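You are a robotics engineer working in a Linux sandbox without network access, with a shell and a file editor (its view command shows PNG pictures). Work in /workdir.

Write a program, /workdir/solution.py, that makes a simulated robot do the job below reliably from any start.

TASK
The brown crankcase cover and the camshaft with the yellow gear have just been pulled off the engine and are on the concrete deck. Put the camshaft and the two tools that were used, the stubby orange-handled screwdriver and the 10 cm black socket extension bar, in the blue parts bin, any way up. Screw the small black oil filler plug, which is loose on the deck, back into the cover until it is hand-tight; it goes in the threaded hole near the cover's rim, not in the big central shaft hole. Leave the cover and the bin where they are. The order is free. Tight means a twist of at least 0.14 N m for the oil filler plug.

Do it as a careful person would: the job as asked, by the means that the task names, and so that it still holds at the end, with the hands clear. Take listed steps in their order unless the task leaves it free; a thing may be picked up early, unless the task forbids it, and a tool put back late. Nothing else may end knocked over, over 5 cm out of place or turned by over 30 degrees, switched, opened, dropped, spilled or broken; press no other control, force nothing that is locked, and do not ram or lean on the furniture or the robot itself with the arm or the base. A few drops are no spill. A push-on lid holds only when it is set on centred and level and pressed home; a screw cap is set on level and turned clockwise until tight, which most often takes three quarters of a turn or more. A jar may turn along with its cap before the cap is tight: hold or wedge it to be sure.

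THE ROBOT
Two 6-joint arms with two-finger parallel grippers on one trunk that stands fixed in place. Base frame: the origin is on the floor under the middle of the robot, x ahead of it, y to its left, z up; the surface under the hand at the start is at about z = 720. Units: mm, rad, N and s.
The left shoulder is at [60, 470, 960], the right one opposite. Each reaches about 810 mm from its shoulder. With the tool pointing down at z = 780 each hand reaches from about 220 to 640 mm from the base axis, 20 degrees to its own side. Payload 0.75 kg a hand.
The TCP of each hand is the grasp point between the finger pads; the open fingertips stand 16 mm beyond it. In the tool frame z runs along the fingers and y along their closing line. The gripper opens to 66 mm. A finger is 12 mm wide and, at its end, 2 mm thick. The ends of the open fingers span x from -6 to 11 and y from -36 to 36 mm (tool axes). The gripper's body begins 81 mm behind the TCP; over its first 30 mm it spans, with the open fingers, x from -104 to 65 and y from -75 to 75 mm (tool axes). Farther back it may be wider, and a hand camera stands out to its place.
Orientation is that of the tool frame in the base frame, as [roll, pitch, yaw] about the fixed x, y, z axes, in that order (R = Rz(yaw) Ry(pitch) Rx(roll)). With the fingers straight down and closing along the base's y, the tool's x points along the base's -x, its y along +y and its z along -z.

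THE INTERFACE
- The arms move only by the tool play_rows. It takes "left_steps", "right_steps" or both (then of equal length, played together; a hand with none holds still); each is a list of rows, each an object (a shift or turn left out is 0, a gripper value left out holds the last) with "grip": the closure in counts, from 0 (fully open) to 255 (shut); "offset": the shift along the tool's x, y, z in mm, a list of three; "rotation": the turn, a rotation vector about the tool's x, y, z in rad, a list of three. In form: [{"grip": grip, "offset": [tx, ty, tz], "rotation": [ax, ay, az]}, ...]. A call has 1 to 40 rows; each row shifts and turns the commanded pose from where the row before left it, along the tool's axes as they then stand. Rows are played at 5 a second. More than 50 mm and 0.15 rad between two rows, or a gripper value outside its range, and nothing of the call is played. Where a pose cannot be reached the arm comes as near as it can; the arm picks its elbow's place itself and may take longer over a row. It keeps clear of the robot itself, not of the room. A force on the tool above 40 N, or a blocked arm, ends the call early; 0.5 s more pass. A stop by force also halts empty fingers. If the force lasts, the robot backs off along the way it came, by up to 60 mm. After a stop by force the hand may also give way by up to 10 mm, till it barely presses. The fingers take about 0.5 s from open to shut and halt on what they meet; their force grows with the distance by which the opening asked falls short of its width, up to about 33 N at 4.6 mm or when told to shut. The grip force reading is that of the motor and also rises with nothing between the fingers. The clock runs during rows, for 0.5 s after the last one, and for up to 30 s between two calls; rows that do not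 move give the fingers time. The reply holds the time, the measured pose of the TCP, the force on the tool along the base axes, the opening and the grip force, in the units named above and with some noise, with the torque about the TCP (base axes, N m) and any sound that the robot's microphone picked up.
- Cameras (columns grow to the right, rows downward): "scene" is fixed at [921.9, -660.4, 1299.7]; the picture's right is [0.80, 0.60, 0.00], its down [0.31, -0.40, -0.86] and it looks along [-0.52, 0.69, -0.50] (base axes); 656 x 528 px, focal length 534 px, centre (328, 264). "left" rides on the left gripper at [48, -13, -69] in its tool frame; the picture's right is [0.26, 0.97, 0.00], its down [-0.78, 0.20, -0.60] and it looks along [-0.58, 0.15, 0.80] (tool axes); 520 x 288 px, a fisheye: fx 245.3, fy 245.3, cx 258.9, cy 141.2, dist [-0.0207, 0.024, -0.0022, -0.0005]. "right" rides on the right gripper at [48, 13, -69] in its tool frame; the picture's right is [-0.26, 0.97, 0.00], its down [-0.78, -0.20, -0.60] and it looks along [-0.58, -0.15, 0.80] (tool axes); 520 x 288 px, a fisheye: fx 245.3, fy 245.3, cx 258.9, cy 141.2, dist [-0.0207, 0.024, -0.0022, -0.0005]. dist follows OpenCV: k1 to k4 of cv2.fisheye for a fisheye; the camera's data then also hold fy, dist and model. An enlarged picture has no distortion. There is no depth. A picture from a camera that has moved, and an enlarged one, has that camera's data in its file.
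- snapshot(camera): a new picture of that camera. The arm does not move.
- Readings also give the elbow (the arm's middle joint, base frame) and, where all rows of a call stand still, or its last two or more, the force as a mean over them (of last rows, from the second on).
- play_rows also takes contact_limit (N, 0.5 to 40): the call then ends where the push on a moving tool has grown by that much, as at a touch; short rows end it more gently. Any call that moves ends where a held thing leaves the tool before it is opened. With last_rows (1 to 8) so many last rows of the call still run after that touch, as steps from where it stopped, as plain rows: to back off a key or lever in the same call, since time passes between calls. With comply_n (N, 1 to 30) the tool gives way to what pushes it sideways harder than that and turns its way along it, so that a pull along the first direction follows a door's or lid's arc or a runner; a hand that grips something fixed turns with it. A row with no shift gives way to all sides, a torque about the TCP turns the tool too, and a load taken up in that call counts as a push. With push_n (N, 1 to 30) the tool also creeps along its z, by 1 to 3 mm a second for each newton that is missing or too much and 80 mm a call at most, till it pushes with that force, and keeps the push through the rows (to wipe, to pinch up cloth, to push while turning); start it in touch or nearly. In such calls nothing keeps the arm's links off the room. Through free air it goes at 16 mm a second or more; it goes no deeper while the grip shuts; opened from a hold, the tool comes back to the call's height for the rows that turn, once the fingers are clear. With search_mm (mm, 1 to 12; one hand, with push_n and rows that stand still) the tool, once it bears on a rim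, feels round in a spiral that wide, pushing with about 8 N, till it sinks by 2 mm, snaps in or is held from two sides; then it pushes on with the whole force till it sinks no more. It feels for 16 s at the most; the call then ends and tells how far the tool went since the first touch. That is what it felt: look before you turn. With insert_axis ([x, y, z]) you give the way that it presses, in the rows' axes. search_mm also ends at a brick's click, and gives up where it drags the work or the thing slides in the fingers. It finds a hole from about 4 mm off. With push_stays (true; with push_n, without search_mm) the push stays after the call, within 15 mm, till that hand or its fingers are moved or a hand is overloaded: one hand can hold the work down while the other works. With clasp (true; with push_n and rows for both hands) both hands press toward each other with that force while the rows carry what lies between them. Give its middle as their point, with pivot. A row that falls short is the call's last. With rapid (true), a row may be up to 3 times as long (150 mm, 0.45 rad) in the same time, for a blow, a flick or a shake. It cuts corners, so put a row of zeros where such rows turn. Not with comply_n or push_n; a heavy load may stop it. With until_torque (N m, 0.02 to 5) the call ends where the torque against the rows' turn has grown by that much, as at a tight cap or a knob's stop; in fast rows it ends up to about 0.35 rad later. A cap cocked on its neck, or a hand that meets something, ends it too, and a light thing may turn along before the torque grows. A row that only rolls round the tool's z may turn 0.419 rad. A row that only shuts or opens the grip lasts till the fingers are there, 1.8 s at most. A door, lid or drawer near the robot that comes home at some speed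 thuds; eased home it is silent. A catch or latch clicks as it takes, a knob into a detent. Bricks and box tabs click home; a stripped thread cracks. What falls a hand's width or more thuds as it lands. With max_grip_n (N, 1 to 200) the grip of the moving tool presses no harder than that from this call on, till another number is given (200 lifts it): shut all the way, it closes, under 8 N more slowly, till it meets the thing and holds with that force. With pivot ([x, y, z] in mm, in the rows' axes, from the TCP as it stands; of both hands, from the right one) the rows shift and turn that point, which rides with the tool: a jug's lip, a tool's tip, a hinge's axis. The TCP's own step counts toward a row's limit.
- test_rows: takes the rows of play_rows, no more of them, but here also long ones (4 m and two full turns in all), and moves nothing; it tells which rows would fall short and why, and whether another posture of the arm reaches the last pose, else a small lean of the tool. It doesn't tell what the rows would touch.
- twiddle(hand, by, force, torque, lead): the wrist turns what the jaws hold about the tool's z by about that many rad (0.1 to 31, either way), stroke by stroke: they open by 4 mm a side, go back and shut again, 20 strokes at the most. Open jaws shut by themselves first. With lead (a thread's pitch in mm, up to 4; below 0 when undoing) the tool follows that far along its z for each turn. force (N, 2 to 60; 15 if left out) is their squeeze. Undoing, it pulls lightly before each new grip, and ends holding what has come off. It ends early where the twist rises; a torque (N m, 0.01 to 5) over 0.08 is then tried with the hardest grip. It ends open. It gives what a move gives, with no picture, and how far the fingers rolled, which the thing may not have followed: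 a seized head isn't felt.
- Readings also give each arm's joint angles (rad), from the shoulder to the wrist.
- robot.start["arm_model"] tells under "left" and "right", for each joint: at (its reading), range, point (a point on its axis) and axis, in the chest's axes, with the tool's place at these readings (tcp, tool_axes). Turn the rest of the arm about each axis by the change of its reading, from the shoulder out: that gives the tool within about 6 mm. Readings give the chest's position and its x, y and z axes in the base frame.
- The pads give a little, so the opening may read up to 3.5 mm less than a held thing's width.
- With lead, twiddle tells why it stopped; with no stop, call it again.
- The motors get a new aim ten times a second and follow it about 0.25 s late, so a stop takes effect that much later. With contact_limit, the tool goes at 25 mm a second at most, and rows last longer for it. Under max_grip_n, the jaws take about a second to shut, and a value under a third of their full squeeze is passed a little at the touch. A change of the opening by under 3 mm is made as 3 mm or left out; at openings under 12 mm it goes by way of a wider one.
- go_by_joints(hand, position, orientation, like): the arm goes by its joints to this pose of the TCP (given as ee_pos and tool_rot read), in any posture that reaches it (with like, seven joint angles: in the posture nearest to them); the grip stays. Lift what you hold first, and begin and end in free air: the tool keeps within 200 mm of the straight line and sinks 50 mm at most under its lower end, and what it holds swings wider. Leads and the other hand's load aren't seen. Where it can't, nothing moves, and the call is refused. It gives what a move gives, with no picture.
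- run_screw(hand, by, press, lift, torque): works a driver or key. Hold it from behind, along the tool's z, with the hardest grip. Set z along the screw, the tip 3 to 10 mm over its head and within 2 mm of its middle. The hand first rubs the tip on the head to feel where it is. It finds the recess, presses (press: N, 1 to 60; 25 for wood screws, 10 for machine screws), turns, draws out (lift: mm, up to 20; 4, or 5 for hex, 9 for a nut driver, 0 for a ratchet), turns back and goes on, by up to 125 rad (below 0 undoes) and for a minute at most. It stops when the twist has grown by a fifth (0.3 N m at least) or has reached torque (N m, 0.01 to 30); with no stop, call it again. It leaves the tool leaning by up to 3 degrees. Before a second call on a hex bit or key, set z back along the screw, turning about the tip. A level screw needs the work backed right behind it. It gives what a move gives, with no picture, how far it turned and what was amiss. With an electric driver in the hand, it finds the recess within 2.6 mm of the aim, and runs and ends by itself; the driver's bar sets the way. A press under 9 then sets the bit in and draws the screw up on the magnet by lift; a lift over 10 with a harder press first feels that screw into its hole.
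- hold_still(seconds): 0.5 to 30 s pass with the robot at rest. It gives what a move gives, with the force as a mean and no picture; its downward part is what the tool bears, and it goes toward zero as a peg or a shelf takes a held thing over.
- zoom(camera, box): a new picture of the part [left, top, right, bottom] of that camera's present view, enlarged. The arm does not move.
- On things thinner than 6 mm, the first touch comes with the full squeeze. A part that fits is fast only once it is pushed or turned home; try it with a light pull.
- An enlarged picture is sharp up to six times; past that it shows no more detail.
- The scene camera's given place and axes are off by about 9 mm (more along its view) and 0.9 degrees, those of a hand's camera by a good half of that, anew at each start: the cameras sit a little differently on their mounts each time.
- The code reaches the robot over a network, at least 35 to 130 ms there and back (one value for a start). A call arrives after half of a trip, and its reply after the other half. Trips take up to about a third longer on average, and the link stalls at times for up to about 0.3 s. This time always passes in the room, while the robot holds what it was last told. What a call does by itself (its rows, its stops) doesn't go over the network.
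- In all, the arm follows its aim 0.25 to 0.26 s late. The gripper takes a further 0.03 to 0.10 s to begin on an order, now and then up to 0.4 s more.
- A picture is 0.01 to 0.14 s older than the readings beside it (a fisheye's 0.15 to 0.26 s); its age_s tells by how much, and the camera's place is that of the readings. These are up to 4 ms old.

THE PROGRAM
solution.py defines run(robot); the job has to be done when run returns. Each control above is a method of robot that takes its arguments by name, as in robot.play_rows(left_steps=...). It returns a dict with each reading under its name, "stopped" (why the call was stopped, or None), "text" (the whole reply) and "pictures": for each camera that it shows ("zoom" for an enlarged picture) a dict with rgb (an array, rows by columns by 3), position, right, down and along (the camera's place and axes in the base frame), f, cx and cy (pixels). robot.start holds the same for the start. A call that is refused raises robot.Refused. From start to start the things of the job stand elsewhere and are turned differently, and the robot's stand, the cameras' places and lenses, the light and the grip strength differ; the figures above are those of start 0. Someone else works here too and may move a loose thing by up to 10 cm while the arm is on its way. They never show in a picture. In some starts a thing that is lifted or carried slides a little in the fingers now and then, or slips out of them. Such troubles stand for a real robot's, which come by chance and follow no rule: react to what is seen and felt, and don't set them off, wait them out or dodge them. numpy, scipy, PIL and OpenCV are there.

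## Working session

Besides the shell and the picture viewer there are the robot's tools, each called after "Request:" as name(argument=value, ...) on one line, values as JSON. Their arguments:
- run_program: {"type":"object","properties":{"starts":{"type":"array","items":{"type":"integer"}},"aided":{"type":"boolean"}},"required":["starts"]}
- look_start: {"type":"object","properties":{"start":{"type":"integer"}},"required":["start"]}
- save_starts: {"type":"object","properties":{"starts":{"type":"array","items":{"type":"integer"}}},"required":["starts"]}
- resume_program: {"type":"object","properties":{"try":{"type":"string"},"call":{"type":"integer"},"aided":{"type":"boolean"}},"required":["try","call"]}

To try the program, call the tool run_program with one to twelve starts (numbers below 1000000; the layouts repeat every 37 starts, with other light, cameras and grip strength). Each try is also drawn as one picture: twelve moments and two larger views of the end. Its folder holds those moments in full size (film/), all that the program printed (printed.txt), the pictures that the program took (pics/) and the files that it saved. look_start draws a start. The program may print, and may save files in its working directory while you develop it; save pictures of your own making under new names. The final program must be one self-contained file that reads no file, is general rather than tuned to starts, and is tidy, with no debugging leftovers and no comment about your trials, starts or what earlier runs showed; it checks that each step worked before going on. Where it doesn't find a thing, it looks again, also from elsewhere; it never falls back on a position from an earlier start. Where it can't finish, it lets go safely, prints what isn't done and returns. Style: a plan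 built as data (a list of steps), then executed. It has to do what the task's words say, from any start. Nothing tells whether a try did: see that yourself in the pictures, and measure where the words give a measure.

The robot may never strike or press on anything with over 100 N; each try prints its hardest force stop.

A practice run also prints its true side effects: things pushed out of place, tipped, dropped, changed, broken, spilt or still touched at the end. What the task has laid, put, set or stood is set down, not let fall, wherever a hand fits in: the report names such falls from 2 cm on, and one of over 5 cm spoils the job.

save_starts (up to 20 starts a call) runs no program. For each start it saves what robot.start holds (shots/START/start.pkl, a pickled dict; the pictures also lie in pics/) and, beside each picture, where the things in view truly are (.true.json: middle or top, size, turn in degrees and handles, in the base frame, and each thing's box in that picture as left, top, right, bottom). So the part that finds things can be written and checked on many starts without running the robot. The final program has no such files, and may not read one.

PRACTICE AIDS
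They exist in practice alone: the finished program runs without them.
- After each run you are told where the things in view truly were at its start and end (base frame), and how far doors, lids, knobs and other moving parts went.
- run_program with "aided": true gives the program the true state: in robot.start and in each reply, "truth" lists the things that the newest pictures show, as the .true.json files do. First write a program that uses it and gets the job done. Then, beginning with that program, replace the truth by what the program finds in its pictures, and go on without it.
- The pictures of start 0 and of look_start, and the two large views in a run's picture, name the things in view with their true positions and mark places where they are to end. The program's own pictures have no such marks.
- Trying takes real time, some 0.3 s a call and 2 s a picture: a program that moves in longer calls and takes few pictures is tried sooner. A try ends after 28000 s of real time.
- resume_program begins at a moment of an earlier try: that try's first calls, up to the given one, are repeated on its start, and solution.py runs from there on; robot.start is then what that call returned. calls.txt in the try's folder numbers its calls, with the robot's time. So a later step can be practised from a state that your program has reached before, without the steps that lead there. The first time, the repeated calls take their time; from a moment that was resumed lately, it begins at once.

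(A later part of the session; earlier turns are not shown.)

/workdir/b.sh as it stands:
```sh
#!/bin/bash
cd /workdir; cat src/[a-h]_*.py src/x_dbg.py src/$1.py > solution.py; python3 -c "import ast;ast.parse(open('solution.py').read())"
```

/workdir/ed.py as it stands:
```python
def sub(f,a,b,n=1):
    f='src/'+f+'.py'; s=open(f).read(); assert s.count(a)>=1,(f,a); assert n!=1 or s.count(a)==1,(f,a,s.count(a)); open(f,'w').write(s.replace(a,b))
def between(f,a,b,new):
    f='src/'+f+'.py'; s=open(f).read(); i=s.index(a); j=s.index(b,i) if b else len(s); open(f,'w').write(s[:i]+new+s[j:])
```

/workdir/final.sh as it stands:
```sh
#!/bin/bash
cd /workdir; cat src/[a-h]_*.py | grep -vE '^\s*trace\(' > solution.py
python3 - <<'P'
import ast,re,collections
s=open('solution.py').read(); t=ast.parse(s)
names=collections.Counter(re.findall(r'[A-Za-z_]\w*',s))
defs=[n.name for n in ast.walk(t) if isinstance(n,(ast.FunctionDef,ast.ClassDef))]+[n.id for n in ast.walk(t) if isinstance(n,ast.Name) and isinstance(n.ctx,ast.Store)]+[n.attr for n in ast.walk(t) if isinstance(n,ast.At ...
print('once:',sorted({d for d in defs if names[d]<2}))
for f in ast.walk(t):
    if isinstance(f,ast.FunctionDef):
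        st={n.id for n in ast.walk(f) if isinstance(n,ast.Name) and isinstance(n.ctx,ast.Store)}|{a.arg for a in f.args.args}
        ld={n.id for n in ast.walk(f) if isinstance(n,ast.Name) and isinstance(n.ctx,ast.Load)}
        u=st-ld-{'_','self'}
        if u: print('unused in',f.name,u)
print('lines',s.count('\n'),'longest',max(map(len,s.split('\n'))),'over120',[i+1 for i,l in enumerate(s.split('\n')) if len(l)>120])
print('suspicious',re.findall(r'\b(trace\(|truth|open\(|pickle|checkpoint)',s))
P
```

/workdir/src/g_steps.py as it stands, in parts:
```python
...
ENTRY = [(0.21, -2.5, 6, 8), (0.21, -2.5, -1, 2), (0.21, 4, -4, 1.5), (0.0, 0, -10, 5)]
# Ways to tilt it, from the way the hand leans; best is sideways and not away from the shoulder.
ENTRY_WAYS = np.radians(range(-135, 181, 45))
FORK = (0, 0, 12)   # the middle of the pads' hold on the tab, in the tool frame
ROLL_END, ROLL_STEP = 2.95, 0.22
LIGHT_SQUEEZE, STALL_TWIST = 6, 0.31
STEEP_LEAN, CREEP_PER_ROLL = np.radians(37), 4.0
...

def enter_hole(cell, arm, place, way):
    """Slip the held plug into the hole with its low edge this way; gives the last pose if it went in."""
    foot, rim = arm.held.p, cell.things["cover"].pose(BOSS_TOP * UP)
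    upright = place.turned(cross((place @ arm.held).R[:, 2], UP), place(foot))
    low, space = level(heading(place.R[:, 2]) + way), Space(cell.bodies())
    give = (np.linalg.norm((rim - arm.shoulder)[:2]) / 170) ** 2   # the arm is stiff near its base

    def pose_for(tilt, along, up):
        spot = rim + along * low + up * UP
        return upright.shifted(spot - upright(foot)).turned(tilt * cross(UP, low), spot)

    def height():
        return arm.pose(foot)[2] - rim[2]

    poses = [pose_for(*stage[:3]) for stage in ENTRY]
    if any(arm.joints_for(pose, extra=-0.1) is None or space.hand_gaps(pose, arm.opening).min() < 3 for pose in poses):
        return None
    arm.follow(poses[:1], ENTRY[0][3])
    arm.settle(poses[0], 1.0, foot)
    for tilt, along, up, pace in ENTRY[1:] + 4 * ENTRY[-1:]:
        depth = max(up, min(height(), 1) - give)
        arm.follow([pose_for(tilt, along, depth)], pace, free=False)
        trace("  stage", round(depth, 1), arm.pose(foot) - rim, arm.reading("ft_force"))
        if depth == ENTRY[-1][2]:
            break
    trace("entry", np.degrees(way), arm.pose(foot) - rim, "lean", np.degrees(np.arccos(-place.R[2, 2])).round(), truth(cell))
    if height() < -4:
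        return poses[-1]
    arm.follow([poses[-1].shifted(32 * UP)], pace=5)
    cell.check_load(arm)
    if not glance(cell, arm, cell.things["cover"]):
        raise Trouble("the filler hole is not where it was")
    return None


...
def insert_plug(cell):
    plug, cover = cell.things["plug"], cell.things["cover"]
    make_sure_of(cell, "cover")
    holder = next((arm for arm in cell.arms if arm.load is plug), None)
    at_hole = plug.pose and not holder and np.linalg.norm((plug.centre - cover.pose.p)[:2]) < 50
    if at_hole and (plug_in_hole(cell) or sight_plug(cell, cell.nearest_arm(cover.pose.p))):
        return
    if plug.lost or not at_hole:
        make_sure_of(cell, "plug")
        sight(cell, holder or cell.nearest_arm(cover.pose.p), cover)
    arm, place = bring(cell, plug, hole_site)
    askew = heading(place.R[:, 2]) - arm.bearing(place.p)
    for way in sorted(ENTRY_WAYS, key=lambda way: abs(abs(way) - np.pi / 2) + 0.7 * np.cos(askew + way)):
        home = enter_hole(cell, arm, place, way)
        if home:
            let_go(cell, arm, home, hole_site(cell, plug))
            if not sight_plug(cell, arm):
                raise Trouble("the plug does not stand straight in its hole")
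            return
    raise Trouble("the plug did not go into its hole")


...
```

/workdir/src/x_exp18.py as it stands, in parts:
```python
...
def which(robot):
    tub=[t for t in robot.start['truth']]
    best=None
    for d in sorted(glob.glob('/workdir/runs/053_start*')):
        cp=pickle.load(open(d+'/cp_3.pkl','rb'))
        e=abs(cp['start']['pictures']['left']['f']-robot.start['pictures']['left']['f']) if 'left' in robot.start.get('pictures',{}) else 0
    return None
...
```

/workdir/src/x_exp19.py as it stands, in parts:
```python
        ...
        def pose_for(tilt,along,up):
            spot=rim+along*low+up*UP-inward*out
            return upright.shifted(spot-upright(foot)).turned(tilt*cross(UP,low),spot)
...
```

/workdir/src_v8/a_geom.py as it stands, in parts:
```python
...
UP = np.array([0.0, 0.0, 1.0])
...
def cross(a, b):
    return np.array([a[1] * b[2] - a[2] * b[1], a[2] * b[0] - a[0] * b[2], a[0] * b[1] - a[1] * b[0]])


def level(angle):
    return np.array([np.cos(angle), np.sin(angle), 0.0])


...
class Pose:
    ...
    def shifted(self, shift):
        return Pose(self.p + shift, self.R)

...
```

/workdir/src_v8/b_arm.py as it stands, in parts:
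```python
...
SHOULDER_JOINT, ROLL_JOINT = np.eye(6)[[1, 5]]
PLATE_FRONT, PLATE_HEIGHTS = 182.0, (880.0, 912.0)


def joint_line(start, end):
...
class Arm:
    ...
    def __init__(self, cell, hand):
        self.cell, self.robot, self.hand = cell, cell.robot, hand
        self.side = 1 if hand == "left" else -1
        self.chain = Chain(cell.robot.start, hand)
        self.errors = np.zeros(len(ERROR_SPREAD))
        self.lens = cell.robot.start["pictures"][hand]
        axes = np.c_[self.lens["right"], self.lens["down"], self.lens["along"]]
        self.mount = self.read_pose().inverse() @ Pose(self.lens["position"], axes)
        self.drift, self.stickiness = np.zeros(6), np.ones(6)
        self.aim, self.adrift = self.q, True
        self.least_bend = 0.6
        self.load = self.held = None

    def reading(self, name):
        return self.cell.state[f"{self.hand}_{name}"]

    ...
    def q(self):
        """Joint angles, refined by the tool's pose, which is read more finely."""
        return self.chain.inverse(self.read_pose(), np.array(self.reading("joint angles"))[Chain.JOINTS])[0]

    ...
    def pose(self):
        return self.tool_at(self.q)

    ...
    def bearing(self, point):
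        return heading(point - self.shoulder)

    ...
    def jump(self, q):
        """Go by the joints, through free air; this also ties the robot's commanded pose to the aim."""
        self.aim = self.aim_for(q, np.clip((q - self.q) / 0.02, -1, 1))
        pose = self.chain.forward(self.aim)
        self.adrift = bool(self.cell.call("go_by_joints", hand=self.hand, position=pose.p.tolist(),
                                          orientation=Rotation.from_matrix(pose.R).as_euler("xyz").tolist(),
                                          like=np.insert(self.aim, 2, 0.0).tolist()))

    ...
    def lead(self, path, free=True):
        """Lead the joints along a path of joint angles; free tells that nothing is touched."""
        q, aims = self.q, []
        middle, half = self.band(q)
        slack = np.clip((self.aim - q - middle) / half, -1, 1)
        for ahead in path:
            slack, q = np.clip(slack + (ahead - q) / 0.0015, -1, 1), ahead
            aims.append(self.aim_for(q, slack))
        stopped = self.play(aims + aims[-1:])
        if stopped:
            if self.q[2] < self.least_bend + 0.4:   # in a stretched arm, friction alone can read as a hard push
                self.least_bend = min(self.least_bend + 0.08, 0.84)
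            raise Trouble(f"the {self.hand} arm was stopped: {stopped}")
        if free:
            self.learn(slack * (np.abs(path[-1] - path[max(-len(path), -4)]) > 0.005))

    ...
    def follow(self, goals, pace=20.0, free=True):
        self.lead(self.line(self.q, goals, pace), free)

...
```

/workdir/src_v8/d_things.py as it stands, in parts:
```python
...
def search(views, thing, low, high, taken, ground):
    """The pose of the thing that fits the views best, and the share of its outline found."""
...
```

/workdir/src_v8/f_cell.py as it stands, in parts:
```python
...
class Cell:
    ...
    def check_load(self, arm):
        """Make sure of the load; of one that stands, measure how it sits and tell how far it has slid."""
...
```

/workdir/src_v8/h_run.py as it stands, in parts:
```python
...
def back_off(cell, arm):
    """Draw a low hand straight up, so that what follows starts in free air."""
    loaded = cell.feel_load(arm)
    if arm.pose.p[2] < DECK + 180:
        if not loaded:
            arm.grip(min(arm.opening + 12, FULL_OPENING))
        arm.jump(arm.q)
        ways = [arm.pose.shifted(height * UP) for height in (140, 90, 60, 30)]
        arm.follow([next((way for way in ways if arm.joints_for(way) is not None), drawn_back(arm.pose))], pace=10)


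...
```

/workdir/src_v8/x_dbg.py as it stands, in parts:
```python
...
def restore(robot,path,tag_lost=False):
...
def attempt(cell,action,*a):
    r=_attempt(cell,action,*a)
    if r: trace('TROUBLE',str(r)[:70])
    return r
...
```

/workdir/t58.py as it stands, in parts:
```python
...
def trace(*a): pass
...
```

```bash
cd /workdir && cut -c1-190 runs/058_start1315/printed.txt; cat runs/058_start1315/log.txt | grep -v FORCE | cut -c1-150
```

```text
way -90.0 in 0 rim [607.  -15.2 776.7] held [19.2  0.5 34.6] q2 0.85
   hover mid [-1.7  1.  18.5] true (array([-0. ,  4.1, 19.8]), 3) F [-3.9  0.1 -7.9]
   above mid [-0.3 -1.8  4.7] true (array([1. , 0.6, 5.8]), 12) F [-30.6   3.9   3.6]
   0.21 -2.5  -1.0 mid [-1.1 -1.2 -1.6] true (array([ 1. ,  0.6, -0.2]), 13) F [-14.5   0.2   6.4]
   0.21  4.0  -4.0 mid [-0.1 -3.6 -3.1] true (array([ 1.9, -1.4, -1.2]), 13) F [-23.6   5.4   4.2]
   0.00  0.0 -10.0 mid [-0.1  1.3 -8.9] true (array([ 3.3,  1.4, -8.2]), 0) F [14.4 -1.   4.3]
way 90.0 in 0 rim [601.1 -18.7 776.8] held [19.5  0.6 35. ] q2 0.82
   hover mid [ 5.3 -0.8 14.8] true (array([ 7.5,  1.8, 15.8]), 1) F [ 5.2 -0.7 -8.5]
   above mid [0.4 2.2 4.6] true (array([3.1, 4.2, 5.8]), 12) F [20.3  1.9 -4.4]
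   0.21 -2.5  -1.0 mid [-0.3  2.1 -0. ] true (array([1.6, 4.1, 0.8]), 12) F [-2.7 -0.4  4.3]
   0.21  4.0  -4.0 mid [-0.2  4.2 -2.8] true (array([ 2.2,  6.3, -1.2]), 12) F [-27.1  -4.6   6.5]
  TROUBLE the right arm was stopped: stopped in row 7 (right hand): th
   stop mid [ 0.1  1.2 -6.9] true (array([ 2.5,  2.1, -6.2]), 5) F [16.4  0.3  0. ]
way -90.0 in 3 rim [598.9 -18.2 776.8] held [20.5  0.4 35.4] q2 0.9
   hover mid [ 0.7 -2.2 22.7] true (array([ 2.7,  0.6, 23.8]), 1) F [19.5  0.  -8.1]
   above mid [-3.4 -1.3  4.9] true (array([-0.9,  1. ,  6.8]), 13) F [ 6.6 -0.2  5.1]
   0.21 -2.5  -1.0 mid [-4.3 -1.5 -0.2] true (array([-2.3,  0.9,  1.8]), 13) F [-22.2   0.5   7.3]
   0.21  4.0  -4.0 mid [-2.2 -5.2  0.1] true (array([-0.5, -3.2,  1.8]), 13) F [-25.6   3.9   7.3]
   0.00  0.0 -10.0 mid [-0.2 -1.8 -1.3] true (array([1.3, 0.5, 0.8]), 2) F [ 0.  -2.   9.1]
way 90.0 in 3 rim [598.8 -18.3 776.9] held [20.7  0.2 35. ] q2 0.97
   hover mid [-3.8  2.9 20.8] true (array([-1.3,  5.3, 22.8]), 1) F [ 2.8 -0.5 -9.8]
   above mid [-3.7  1.5  4.9] true (array([-1.9,  4.5,  6.8]), 12) F [-26.9  -2.7   4.2]
   0.21 -2.5  -1.0 mid [-2.8  2.2 -0.3] true (array([-0.5,  4.6,  1.8]), 12) F [-20.7  -1.5   6. ]
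   0.21  4.0  -4.0 mid [-2.3  3.9 -0.1] true (array([-0. ,  6.8,  1.8]), 12) F [-23.4  -5.6   6.7]
   0.00  0.0 -10.0 mid [ 0.   0.1 -1.3] true (array([1.8, 2.7, 0.8]), 2) F [1.9 1.2 7.9]
[178 344s] held plug 0.96 slid 3.1 w 5.8 [19.5  0.4 34.6]
[178 344s] moves plug to [606.6 -14.7 768.4] [('right', 4, 'lean', 41, 'q2', np.float64(0.86))] bends [0.6] held [(array([19.5,  0.4, 34.6]), array([-
[181 347s] held plug 0.96 slid 0.4 w 5.8 [19.2  0.5 34.6]
[182 347s] confirm cover 0.75 [ 0.6 -0.5  0.1]
[187 357s] CREEP -2.3 0.9 follow
[187 357s] TIGHT [-4.6 -4.6 20. ] 0 7 follow
[188 359s] MOVED crankcase cover [549. -72. 748.] [545. -77. 748.] t 0 follow
[188 359s] CREEP -4.0 -4.0 follow
[190 360s] held plug 0.97 slid 0.5 w 5.8 [19.5  0.6 35. ]
[191 360s] confirm cover 0.81 [-6.  -3.5  0.1]
[196 369s] STOPPED stopped in row 7 (right hand): the force on the tool passed its limit at 40 N  follow
[196 369s] CREEP -1.0 0.0 follow
[197 370s] TIGHT [-3.2 -3.2 20. ] 0 7 follow
[198 372s] CREEP -1.0 0.0 follow
[200 373s] held plug 0.95 slid 1.2 w 5.8 [20.5  0.4 35.4]
[201 373s] confirm cover 0.81 [-2.2  0.4  0.1]
[206 383s] TIGHT [ 3.2  3.2 20. ] 0 5 follow
[209 386s] held plug 0.95 slid 0.5 w 5.8 [20.7  0.2 35. ]
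[210 386s] confirm cover 0.76 [-0.  -0.   0.1]
[215 396s] TIGHT [ 3.2  3.2 20. ] 0 5 follow
[216 398s] CREEP -1.0 -1.0 follow
[218 399s] held plug 0.97 slid 0.4 w 5.8 [20.9  0.4 34.9]
[219 399s] confirm cover 0.66 [-0.5 -0.5  0. ]
```

```bash
cd /workdir && python3 - <<'E'
from ed import *
sub('g_steps','''ENTRY_WAYS = np.radians(range(-135, 181, 45))
''','''ENTRY_WAYS = np.radians(range(-135, 181, 45))
# Across the tilt the foot has little play, so after a miss the aim is also moved that way.
ENTRY_AIMS = (0.0, -2.5, 2.5)
''')
sub('g_steps','''def enter_hole(cell, arm, place, way):''','''def enter_hole(cell, arm, place, way, aside):''')
sub('g_steps','''        spot = rim + along * low + up * UP
''','''        spot = rim + along * low + aside * cross(UP, low) + up * UP
''')
sub('g_steps','''    for tilt, along, up, pace in ENTRY[1:] + 4 * ENTRY[-1:]:
        depth = max(up, min(height(), 1) - give)
        arm.follow([pose_for(tilt, along, depth)], pace, free=False)
        trace("  stage", round(depth, 1), arm.pose(foot) - rim, arm.reading("ft_force"))
        if depth == ENTRY[-1][2]:
            break
    trace("entry", np.degrees(way),''','''    try:
        for tilt, along, up, pace in ENTRY[1:] + 4 * ENTRY[-1:]:
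            depth = max(up, min(height(), 1) - give)
            arm.follow([pose_for(tilt, along, depth)], pace, free=False)
            trace("  stage", round(depth, 1), arm.pose(foot) - rim, arm.reading("ft_force"))
            if depth == ENTRY[-1][2]:
                break
    except Trouble as trouble:
        print(f"The plug is pushed no further: {trouble}.")
        arm.jump(arm.q)
    trace("entry", np.degrees(way), aside,''')
sub('g_steps','''    for way in sorted(ENTRY_WAYS, key=lambda way: abs(abs(way) - np.pi / 2) + 0.7 * np.cos(askew + way)):
        home = enter_hole(cell, arm, place, way)
''','''    tries = [(abs(abs(way) - np.pi / 2) + 0.7 * np.cos(askew + way) + 0.16 * abs(aside), way, aside)
             for way, aside in itertools.product(ENTRY_WAYS, ENTRY_AIMS)]
    for _, way, aside in sorted(tries):
        home = enter_hole(cell, arm, place, way, aside)
''')
sub('b_arm','''PLATE_FRONT, PLATE_HEIGHTS = 182.0, (880.0, 912.0)
''','''PLATE_FRONT, PLATE_HEIGHTS = 182.0, (880.0, 912.0)
LEAST_BENDS, BEND_STEP = (0.6, 0.84), 0.08   # the range of the least bend that is asked of the elbow
''')
sub('b_arm','''        self.least_bend = 0.6
''','''        self.least_bend = LEAST_BENDS[0]
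''')
sub('b_arm','''            if self.q[2] < self.least_bend + 0.4:   # in a stretched arm, friction alone can read as a hard push
                self.least_bend = min(self.least_bend + 0.08, 0.84)
''','''            if free and self.q[2] < self.least_bend + 0.4:   # in a stretched arm, friction can read as a hard push
                self.least_bend = min(self.least_bend + BEND_STEP, LEAST_BENDS[1])
''')
sub('h_run','''    """Draw a low hand straight up, so that what follows starts in free air."""
''','''    """Draw a low hand straight up, into free air; an arm that was not stopped may stretch farther again."""
    if not arm.adrift:
        arm.least_bend = max(arm.least_bend - BEND_STEP, LEAST_BENDS[0])
''')
E
cat > src/x_exp20.py <<'E'
_enter=enter_hole
BIAS=[0.0]
def enter_hole(cell,arm,place,way,aside):
    cover=cell.things['cover']; shift=BIAS[0]*level(arm.bearing(cover.pose.p)); keep=cover.pose
    _g=glance
    def g(c,a,h): cover.pose=keep; return _g(c,a,h)
    globals()['glance']=g; cover.pose=keep.shifted(shift); moved=cover.pose
    try: return _enter(cell,arm,place,way,aside)
    finally:
        globals()['glance']=_g
        if cover.pose is moved: cover.pose=keep
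def run(robot):
    cell=restore(robot,'/workdir/cp_1315b.pkl'); arm=cell.arms[1]; BIAS[0]=float(open('/workdir/which.txt').read())
    for a in cell.arms: a.aim=a.q
    arm.jump(arm.q); cell.check_load(arm)
    for _ in range(3):
        t=attempt(cell,insert_plug); print('insert',t)
        if t is None: break
        for a in cell.arms: attempt(cell,back_off,a)
E
./b.sh x_exp20; echo 3.0 > which.txt
```

```text
(no output)
```

Request:
resume_program(try="052_start1315", call=175, aided=true)

```text
start 1315: the program ran to its end; ended at 445 s after 67 calls; force stops 0; side effects: none; picture: runs/059_start1315/film.png
truly, at the start (base frame, mm): camshaft middle [382.0, 289.0, 793.0], turned 53.0 degrees; parts bin top [566.0, 241.0, 724.0], turned -172.0 degrees; stubby screwdriver middle [235.0, 337.0, 734.0], turned 72.0 degrees; parts bin middle [566.0, 241.0, 782.0], turned -172.0 degrees; extension bar middle [240.0, 187.0, 729.0], turned -148.0 degrees; crankcase cover middle [548.0, -70.0, 748.0], turned -160.0 degrees
truly, at the end (base frame, mm): camshaft middle [561.0, 213.0, 797.0], turned -153.0 degrees; stubby screwdriver middle [574.0, 269.0, 737.0], turned 25.0 degrees; parts bin middle [566.0, 241.0, 782.0], turned -172.0 degrees; crankcase cover middle [550.0, -68.0, 748.0], turned -158.0 degrees; oil filler plug middle [606.0, 0.0, 786.0], turned 41.0 degrees; plaster flake middle [354.0, 659.0, 721.0], turned -40.0 degrees; cover bolt middle [761.0, -460.0, 916.0], turned 85.0 degrees; 10 mm tee wrench middle [804.0, -435.0, 729.0], turned -90.0 degrees
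insert None
```

```bash
cd /workdir && cat runs/059_start1315/log.txt | grep -vE 'FORCE|TIGHT' | cut -c1-170; echo -3.5 > which.txt
```

```text
[178 344s] held plug 0.96 slid 3.1 w 5.8 [19.5  0.4 34.6]
[187 356s] confirm cover 1.0 [-0.1  0.  -0.2]
[187 356s] moves plug to [606.5 -14.7 768.2] [('right', 4, 'lean', 41, 'q2', np.float64(0.86))] bends [0.6] held [(array([19.5,  0.4, 34.6]), array([-0.7, -0. , -0.8]))]
[190 363s] held plug 0.95 slid 0.3 w 5.8 [19.3  0.3 34.6]
[191 363s] confirm cover 0.82 [ 0.4 -0.5  0.1]
[193 367s]   stage -1 [-0.2  1.6  0.3] [-15.6, -11.1, 5.2]
[194 369s]   stage -4 [ 2.4 -0.8  0.5] [-26.1, -15.0, 5.7]
[195 372s]   stage -10 [ 2.7  0.7 -1.3] [-4.7, -4.6, 8.1]
[195 372s] entry -90.0 0.0 [ 2.7  0.7 -1.3] lean 41.0 | cra 549,-72,748 y-158 t0 | oil 609,-2,795 y40 t3 
[198 375s] held plug 0.95 slid 0.2 w 5.8 [19.5  0.3 34.6]
[199 375s] confirm cover 0.84 [0.1 0.  0.1]
[205 383s]   stage -1 [ 0.2 -2.4 -2.5] [2.7, 4.5, 6.8]
[206 385s] CREEP 1.0 2.0 _plug>enter_hole>enter_hole>follow
[206 385s]   stage -4 [ 1.3 -0.4 -2.3] [5.0, 1.3, 6.7]
[207 388s]   stage -10 [ 2.   1.  -1.5] [10.8, 10.0, 2.0]
[207 388s] entry 90.0 0.0 [ 2.   1.  -1.5] lean 41.0 | cra 550,-70,748 y-158 t0 | oil 608,-2,794 y40 t3 
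[210 390s] held plug 0.96 slid 0.5 w 5.8 [19.1  0.3 34.3]
[211 390s] confirm cover 0.8 [1.6 2.  0.1]
[216 398s]   stage -1 [2.  2.2 0.5] [-17.4, -11.1, 6.6]
[217 400s]   stage -4 [-1.4 -1.5 -2.2] [21.1, 13.4, -9.3]
[218 402s] CREEP 0.0 1.0 _plug>enter_hole>enter_hole>follow
[218 402s]   stage -10 [ 1.6  2.3 -0.8] [-26.2, -21.0, 7.4]
[218 402s] entry -135.0 0.0 [ 1.6  2.3 -0.8] lean 41.0 | cra 550,-69,748 y-158 t0 | oil 609,1,795 y40 t3 
[221 406s] held plug 1.0 slid 3.9 w 5.8 [22.   0.5 36.4]
[222 406s] confirm cover 0.82 [0.7 0.3 0.1]
[227 413s]   stage -1 [ 1.9  0.7 -0.2] [-17.3, -17.5, 5.8]
[228 414s]   stage -4 [-1.8 -1.5 -2.5] [19.0, 18.7, -11.4]
[229 417s] CREEP 0.0 1.0 _plug>enter_hole>enter_hole>follow
[229 417s]   stage -10 [-2.1  0.7 -7.9] [-27.4, -20.2, 5.5]
[229 417s] entry 135.0 0.0 [-2.1  0.7 -7.9] lean 41.0 | cra 550,-68,748 y-158 t0 | oil 606,0,786 y41 t0 
[242 444s] plug 0.98 yaw 41.0 [-1.3  2.3  2.4] | cra 550,-68,748 y-158 t0 | oil 606,0,786 y41 t0 
```

Request:
resume_program(try="052_start1315", call=175, aided=true)

```text
start 1315: the program ran to its end; ended at 576 s after 121 calls; force stops 0; side effects: none; picture: runs/060_start1315/film.png
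truly, at the start (base frame, mm): camshaft middle [382.0, 289.0, 793.0], turned 53.0 degrees; parts bin top [566.0, 241.0, 724.0], turned -172.0 degrees; stubby screwdriver middle [235.0, 337.0, 734.0], turned 72.0 degrees; parts bin middle [566.0, 241.0, 782.0], turned -172.0 degrees; extension bar middle [240.0, 187.0, 729.0], turned -148.0 degrees; crankcase cover middle [548.0, -70.0, 748.0], turned -160.0 degrees
truly, at the end (base frame, mm): camshaft middle [561.0, 213.0, 797.0], turned -153.0 degrees; stubby screwdriver middle [574.0, 269.0, 737.0], turned 25.0 degrees; parts bin middle [566.0, 241.0, 782.0], turned -172.0 degrees; crankcase cover middle [548.0, -73.0, 748.0], turned -158.0 degrees; oil filler plug middle [605.0, -6.0, 786.0], turned 39.0 degrees; plaster flake middle [354.0, 659.0, 721.0], turned -40.0 degrees; cover bolt middle [761.0, -460.0, 916.0], turned 85.0 degrees; 10 mm tee wrench middle [804.0, -435.0, 729.0], turned -90.0 degrees
insert the plug does not stand straight in its hole
insert None
```

```bash
cd /workdir && cat runs/060_start1315/log.txt | grep -vE 'FORCE|TIGHT' | cut -c1-170
```

```text
[178 344s] held plug 0.95 slid 3.2 w 5.8 [19.6  0.4 34.7]
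[187 356s] confirm cover 1.0 [-0.1 -0.1 -0.3]
[187 356s] moves plug to [606.5 -14.8 768. ] [('right', 4, 'lean', 41, 'q2', np.float64(0.86))] bends [0.6] held [(array([19.6,  0.4, 34.7]), array([-0.7, -0. , -0.8]))]
[190 364s] held plug 0.97 slid 1.4 w 5.8 [19.1  0.5 35.8]
[191 364s] confirm cover 0.82 [ 0.7 -0.3  0.1]
[194 369s]   stage -1 [-0.4  1.5  1.1] [-8.4, -6.8, 4.1]
[195 371s]   stage -4 [1.5 0.9 0.6] [-27.0, -16.6, 6.3]
[196 374s]   stage -10 [ 1.6  1.6 -5.6] [8.0, 5.6, 6.0]
[196 374s] entry -90.0 0.0 [ 1.6  1.6 -5.6] lean 41.0 | cra 549,-72,748 y-158 t0 | oil 604,-6,790 y40 t4 
[197 375s] MOVED oil filler plug [604.  -6. 790.] [599. -10. 789.] t 42 insert_plug>let_go>grip
[209 401s]   askew 0.65 0.79 34.0
[209 401s] plug 0.79 yaw 176.0 [2.3 0.1 7.8] | cra 549,-72,748 y-158 t0 | oil 598,-8,788 y21 t38 
[209 401s] TROUBLE the plug does not stand straight in its hole
[223 423s]   askew 0.63 0.78 33.0
[223 423s] plug 0.78 yaw 177.0 [ 1.7 -0.1  7.6] | cra 549,-72,748 y-158 t0 | oil 598,-8,788 y21 t38 
[223 423s] moves plug to [607.2 -15.1 768.1] [] bends [0.6, 0.6] held [None, None]
[223 423s] moves plug to [430.   0. 720.] [('right', 9, 'lean', 21, 'q2', np.float64(1.21))] bends [0.6, 0.6] held [None, None]
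[227 447s] confirm plug 0.84 [ 1.  -1.1  0.1]
[230 452s] at grasp right [-0.3 -0.3 -0.7] lean 52.0
[232 454s] CREEP 0.0 -1.0 insert_plug>bring>pick>follow
[234 455s] held plug 0.57 slid 1.8 w 5.8 [10.1  2.4 35. ]
[234 455s] moves plug to [430.   0. 720.] [('right', 1, 'lean', 20, 'q2', np.float64(1.23))] bends [0.6] held [(array([10.1,  2.4, 35. ]), array([-0.3, -0.1, -0.9]))]
[237 461s] held plug 0.98 slid 1.3 w 5.8 [ 9.5  1.4 34.9]
[239 464s] at place [0.  0.5 0.5] spare 16 lean 20.0 foot, middle 0.0 18.0
[252 491s] recognise plug 1.0 [358.3  -1.4 737.8] ground 0.0
[252 491s] moves plug to [607.2 -15.1 768.1] [('right', 14, 'lean', 38, 'q2', np.float64(0.69)), ('right', 14, 'lean', 38, 'q2', np.float64(0.69)), ('right', 14, 'lean', 
[256 510s] confirm plug 0.99 [-0.  -0.6 -0.4]
[259 514s] at grasp right [-0. -0.  1.] lean 38.0
[263 518s] held plug 0.81 slid 0.8 w 5.8 [19.8  0.  31.1]
[263 518s] moves plug to [607.2 -15.1 768.1] [('right', 6, 'lean', 39, 'q2', np.float64(0.74))] bends [0.6] held [(array([19.8,  0. , 31.1]), array([-0.6,  0. , -0.8]))]
[266 525s] held plug 0.98 slid 0.6 w 5.8 [19.7  0.3 31.5]
[267 525s] confirm cover 0.84 [ 0.8 -1.1  0.1]
[269 529s]   stage -1 [ 1.1 -1.2  1.1] [-2.6, -1.8, 7.8]
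[270 531s]   stage -4 [0.5 5.8 1.4] [0.9, 0.1, 4.8]
[271 534s]   stage -10 [ 0.5  5.  -0. ] [12.4, 12.1, -1.3]
[271 534s] entry 90.0 0.0 [ 0.5  5.  -0. ] lean 39.0 | cra 549,-73,748 y-158 t0 | oil 603,-3,795 y40 t3 
[274 536s] held plug 0.98 slid 0.4 w 5.8 [19.5  0.5 31.7]
[275 536s] confirm cover 0.8 [ 0.  -0.   0.1]
[281 545s]   stage -1 [-0.6  3.2 -0.2] [14.0, 7.8, 5.8]
[282 547s]   stage -4 [ 0.9  1.6 -0.8] [-7.5, -1.8, 5.1]
[283 549s] CREEP -1.0 0.0 _plug>enter_hole>enter_hole>follow
[283 549s]   stage -10 [ 1.   1.1 -4.3] [0.2, -0.2, 2.2]
[283 549s] entry -90.0 0.0 [ 1.   1.1 -4.3] lean 39.0 | cra 548,-73,748 y-158 t0 | oil 604,-7,791 y40 t2 
[284 550s] MOVED oil filler plug [604.  -7. 791.] [605.  -6. 786.] t 0 insert_plug>let_go>grip
[296 576s] plug 0.97 yaw 39.0 [-1.   0.   2.7] | cra 548,-73,748 y-158 t0 | oil 605,-6,786 y39 t0 
```

```bash
cd /workdir && for f in runs/0[34]*/log.txt runs/053*/log.txt; do grep -h " entry " $f | sed "s|^|$(basename $(dirname $f)) |"; done | python3 -c "
import sys,re
H=[]
for l in sys.stdin:
    m=re.search(r'entry (\S+) \[\s*(\S+)\s+(\S+)\s+(\S+?)\s*\] lean (\S+)(.*)',l)
    if m:
        h=float(m[4]); H.append(h)
        if h>-7.5: print(l.strip()[:150])
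import numpy as np
print(len(H),np.histogram(H,[-20,-9,-8,-7,-6,-5,-4,-3,-2,0,10]))"
```

```text
033_start23 [164 327s] entry 90.0 [ 0.5 -0.4 -6.6] lean 37.0 | cra 578,-119,748 y141 t0 | oil 664,-137,789 y29 t2
034_start52 [247 425s] entry 90.0 [ 1.2  1.  -6.7] lean 11.0 | cra 550,-4,748 y-16 t0 | oil 465,-21,787 y49 t6
037_start100 [159 290s] entry -90.0 [-1.4 -0.5 -6.4] lean 23.0 | cra 568,-112,748 y26 t0 | oil 516,-182,786 y-62 t0
037_start85 [158 298s] entry -90.0 [ 0.7 -2.2 -6.5] lean 29.0 | cra 568,-5,748 y85 t0 | oil 603,-86,786 y35 t0
037_start96 [200 368s] entry -90.0 [ 0.8  2.4 -0.4] lean 32.0 | cra 465,-24,748 y163 t0 | oil 551,-5,794 y43 t1
039_start107 [174 302s] entry -90.0 [ 4.   1.9 -0.6] lean 23.0 | cra 408,-86,748 y179 t0 | oil 489,-44,795 y-175 t1
039_start107 [184 316s] entry -135.0 [ 2.2  2.8 -0.8] lean 23.0 | cra 408,-86,748 y179 t0 | oil 488,-43,795 y-175 t1
040_start108 [248 479s] entry -90.0 [ 3.1  0.8 -1.2] lean 22.0 | cra 324,-146,748 y109 t0 | oil 391,-206,794 y-110 t1
040_start109 [236 446s] entry -90.0 [-1.1  1.9 -5.4] lean 22.0 | cra 600,-215,748 y-20 t0 | oil 513,-227,786 y-86 t0
040_start77 [240 445s] entry -90.0 [ 3.7  2.2 -0.7] lean 23.0 | cra 594,-29,748 y12 t0 | oil 529,-82,795 y-7 t2
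040_start81 [234 426s] entry -90.0 [ 2.7  2.8 -0.5] lean 22.0 | cra 537,-6,748 y-5 t0 | oil 458,-37,794 y-10 t0
040_start81 [244 439s] entry -135.0 [ 2.2  2.7 -0.5] lean 22.0 | cra 536,-6,748 y-5 t0 | oil 457,-38,794 y-10 t0
040_start86 [238 470s] entry -90.0 [3.9 2.1 2.6] lean 21.0 | cra 551,-139,748 y-5 t0 | oil 473,-172,794 y-81 t1
040_start86 [253 489s] entry -45.0 [4.9 2.  0.7] lean 21.0 | cra 551,-139,748 y-5 t0 | oil 474,-171,795 y-81 t1
040_start86 [267 508s] entry -135.0 [3.6 0.1 0.3] lean 21.0 | cra 551,-139,748 y-5 t0 | oil 473,-173,794 y-81 t0
041_start120 [157 281s] entry -90.0 [ 3.   1.6 -1.1] lean 22.0 | cra 550,-60,748 y-5 t0 | oil 470,-91,795 y-35 t1
041_start120 [168 295s] entry -135.0 [ 2.4  2.2 -1.4] lean 22.0 | cra 549,-60,748 y-5 t0 | oil 469,-91,795 y-35 t1
041_start120 [178 308s] entry -45.0 [ 2.7 -0.3 -1.1] lean 22.0 | cra 549,-60,748 y-5 t0 | oil 470,-93,795 y-35 t1
041_start140 [186 345s] entry 90.0 [ 2.1 -1.9 -0.8] lean 47.0 | cra 549,29,748 y153 t0 | oil 638,30,794 y143 t3
041_start140 [196 359s] entry -90.0 [ 1.6 -5.  -0.6] lean 47.0 | cra 549,29,748 y153 t0 | oil 638,26,795 y143 t3
041_start146 [183 333s] entry -90.0 [-2.9  0.1 -6.5] lean 23.0 | cra 595,-216,748 y-20 t0 | oil 508,-228,786 y-85 t0
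045_start1128 [167 352s] entry -90.0 [ 0.2  0.3 -6.5] lean 33.0 | cra 589,46,748 y-7 t0 | oil 507,15,788 y46 t1
047_start1161 [157 274s] entry -90.0 [ 2.2 -1.3 -7.4] lean 47.0 | cra 568,-51,748 y160 t0 | oil 655,-38,786 y36 t0
047_start1178 [226 398s] entry 90.0 [ 0.5  0.7 -6.7] lean 41.0 | cra 558,-82,748 y-127 t0 | oil 574,6,789 y43 t1
047_start1213 [206 379s] entry 90.0 [ 1.4 -4.4 -0.7] lean 47.0 | cra 548,29,748 y153 t0 | oil 637,27,795 y144 t3
047_start1213 [214 391s] entry -90.0 [ 0.4 -2.  -1. ] lean 47.0 | cra 548,29,748 y153 t0 | oil 636,29,794 y144 t3
047_start1213 [224 404s] entry 135.0 [ 2.9 -1.7 -1. ] lean 47.0 | cra 549,30,748 y153 t0 | oil 637,30,794 y144 t3
048_start1250 [189 341s] entry -90.0 [ 2.4 -0.9 -0.2] lean 47.0 | cra 548,29,748 y153 t0 | oil 639,29,794 y143 t2
048_start1250 [199 354s] entry 90.0 [ 0.1  2.  -7.1] lean 47.0 | cra 550,30,748 y153 t0 | oil 638,32,786 y144 t0
049_start1238 [188 383s] entry 135.0 [ 0.4 -1.5 -6.6] lean 25.0 | cra 339,-339,748 y-7 t0 | oil 257,-369,788 y-50 t0
049_start1255 [164 300s] entry -90.0 [-1.2  0.8 -7.4] lean 23.0 | cra 322,-146,748 y108 t0 | oil 385,-207,786 y-109 t0
053_start1315 [163 293s] entry -90.0 [ 1.3 -0.6 -5.6] lean 44.0 | cra 547,-72,748 y-160 t0 | oil 606,-7,786 y40 t0
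97 (array([20, 35, 13,  8,  2,  0,  0,  0, 16,  3]), array([-20,  -9,  -8,  -7,  -6,  -5,  -4,  -3,  -2,   0,  10]))
```

```bash
cd /workdir && cat > t62.py <<'E'
import re,glob,numpy as np
R=lambda a:np.array([[np.cos(a),-np.sin(a)],[np.sin(a),np.cos(a)]])
S,F=[],[]
for f in sorted(glob.glob('runs/0[345]*/log.txt')):
    if f[5:8]>'053': continue
    hand=None
    for l in open(f):
        m=re.search(r'at grasp (\w+)',l)
        if m: hand=m[1]
        m=re.search(r'entry (\S+) \[\s*(\S+)\s+(\S+)\s+(\S+?)\s*\] lean (\S+) \| cra (-?\d+),(-?\d+),\d+ y(-?\d+) t\d+ \| oil (-?\d+),(-?\d+),(\d+)',l)
        if m:
            v=[float(x) for x in m.groups()]; c=np.array(v[5:7]); p=np.array(v[8:10]); a=np.radians(v[7])
            (S if v[10]<787.5 else F if v[10]>792 else []).append((f[5:20],hand,v[0],np.array(v[1:4]),v[4],c,a,p))
off=np.array([R(-a)@(p-c) for *_,c,a,p in S]); o=np.median(off,0); print(o,off.std(0))
for tag,L in(('ok',S),('fail',F)):
    out=[]
    for f,hand,way,e,lean,c,a,p in L:
        h=c+R(a)@o; d=h-[60,470 if hand=='left' else -470]; r=np.linalg.norm(d); d/=r; B=np.array([d,[-d[1],d[0]]])
        out.append(B@(p-h)-B@e[:2])
        if tag=='fail': print(f,hand,way,'lean',lean,'r',round(r),'true',(B@(p-h)).round(1),'read',(B@e[:2]).round(1),'bias',out[-1].round(1))
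    print(tag,np.mean(out,0),np.std(out,0))
E
python3 t62.py
```

```text
[-77.83079562 -40.9982333 ] [0.43749767 0.51356957]
ok [0.40252193 0.05247169] [1.41247781 1.32342241]
037_start96/log right -90.0 lean 32.0 r 675 true [1.4 2.1] read [2.2 1.2] bias [-0.8  0.9]
039_start107/lo right -90.0 lean 23.0 r 601 true [ 3.4 -0.1] read [ 4.2 -1.5] bias [-0.8  1.4]
039_start107/lo right -135.0 lean 23.0 r 601 true [3.4 1.4] read [3.5 0.4] bias [-0.1  0.9]
040_start108/lo right -90.0 lean 22.0 r 421 true [ 2.4 -1.6] read [ 2.9 -1.3] bias [-0.5 -0.3]
040_start77/log right -90.0 lean 23.0 r 605 true [4.1 0.9] read [ 4.3 -0.7] bias [-0.2  1.5]
040_start81/log right -90.0 lean 22.0 r 584 true [3.7 0.5] read [ 3.9 -0.1] bias [-0.2  0.6]
040_start81/log right -135.0 lean 22.0 r 584 true [ 2.9 -0.2] read [3.5 0.2] bias [-0.5 -0.4]
040_start86/log right -90.0 lean 21.0 r 506 true [ 3.1 -1. ] read [ 4.4 -0.6] bias [-1.3 -0.4]
040_start86/log right -45.0 lean 21.0 r 506 true [ 4.5 -0.7] read [ 5.1 -1.3] bias [-0.6  0.5]
040_start86/log right -135.0 lean 21.0 r 506 true [ 2.6 -1.8] read [ 3. -2.] bias [-0.4  0.3]
041_start120/lo right -90.0 lean 22.0 r 555 true [2.9 1.5] read [ 3.3 -0.9] bias [-0.4  2.4]
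041_start120/lo right -135.0 lean 22.0 r 555 true [2.9 1.5] read [ 3.3 -0. ] bias [-0.4  1.5]
041_start120/lo right -45.0 lean 22.0 r 555 true [ 2.3 -0.6] read [ 1.8 -2.1] bias [0.5 1.4]
041_start140/lo left 90.0 lean 47.0 r 725 true [0.9 0.5] read [ 2.8 -0.2] bias [-1.9  0.7]
041_start140/lo left -90.0 lean 47.0 r 725 true [ 3.4 -2.7] read [ 4.3 -3. ] bias [-0.9  0.3]
047_start1213/l left 90.0 lean 47.0 r 725 true [ 2.8 -1.9] read [ 3.8 -2.6] bias [-1.   0.7]
047_start1213/l left -90.0 lean 47.0 r 725 true [ 0.8 -0.9] read [ 1.5 -1.3] bias [-0.8  0.4]
047_start1213/l left 135.0 lean 47.0 r 725 true [ 0.8 -0.9] read [3.3 0.4] bias [-2.6 -1.3]
048_start1250/l left -90.0 lean 47.0 r 725 true [3.1 0.9] read [2.5 0.7] bias [0.7 0.2]
fail [-0.63904874  0.59959144] [0.72123799 0.83374149]
```

```bash
cd /workdir && ./final.sh && diff final_v3.py solution.py; cp solution.py final_v4.py; python3 -c "print([(s,s%37) for s in (1389,1426,1374,1376,1383,1398,1381,1409)])"
```

```text
once: ['__call__', '__matmul__', 'run']
lines 1858 longest 120 over120 []
suspicious []
290a291
> LEAST_BENDS, BEND_STEP = (0.6, 0.84), 0.08   # the range of the least bend that is asked of the elbow
310c311
<         self.least_bend = 0.6
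---
>         self.least_bend = LEAST_BENDS[0]
426,427c427,428
<             if self.q[2] < self.least_bend + 0.4:   # in a stretched arm, friction alone can read as a hard push
<                 self.least_bend = min(self.least_bend + 0.08, 0.84)
---
>             if free and self.q[2] < self.least_bend + 0.4:   # in a stretched arm, friction can read as a hard push
>                 self.least_bend = min(self.least_bend + BEND_STEP, LEAST_BENDS[1])
1447a1449,1450
> # Across the tilt the foot has little play, so after a miss the aim is also moved that way.
> ENTRY_AIMS = (0.0, -2.5, 2.5)
1457c1460
< def enter_hole(cell, arm, place, way):
---
> def enter_hole(cell, arm, place, way, aside):
1465c1468
<         spot = rim + along * low + up * UP
---
>         spot = rim + along * low + aside * cross(UP, low) + up * UP
1476,1480c1479,1487
<     for tilt, along, up, pace in ENTRY[1:] + 4 * ENTRY[-1:]:
<         depth = max(up, min(height(), 1) - give)
<         arm.follow([pose_for(tilt, along, depth)], pace, free=False)
<         if depth == ENTRY[-1][2]:
<             break
---
>     try:
>         for tilt, along, up, pace in ENTRY[1:] + 4 * ENTRY[-1:]:
>             depth = max(up, min(height(), 1) - give)
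>             arm.follow([pose_for(tilt, along, depth)], pace, free=False)
>             if depth == ENTRY[-1][2]:
>                 break
>     except Trouble as trouble:
>         print(f"The plug is pushed no further: {trouble}.")
>         arm.jump(arm.q)
1752,1753c1759,1762
<     for way in sorted(ENTRY_WAYS, key=lambda way: abs(abs(way) - np.pi / 2) + 0.7 * np.cos(askew + way)):
<         home = enter_hole(cell, arm, place, way)
---
>     tries = [(abs(abs(way) - np.pi / 2) + 0.7 * np.cos(askew + way) + 0.16 * abs(aside), way, aside)
>              for way, aside in itertools.product(ENTRY_WAYS, ENTRY_AIMS)]
>     for _, way, aside in sorted(tries):
>         home = enter_hole(cell, arm, place, way, aside)
1808c1817,1819
<     """Draw a low hand straight up, so that what follows starts in free air."""
---
>     """Draw a low hand straight up, into free air; an arm that was not stopped may stretch farther again."""
>     if not arm.adrift:
>         arm.least_bend = max(arm.least_bend - BEND_STEP, LEAST_BENDS[0])
[(1389, 20), (1426, 20), (1374, 5), (1376, 7), (1383, 14), (1398, 29), (1381, 12), (1409, 3)]
```

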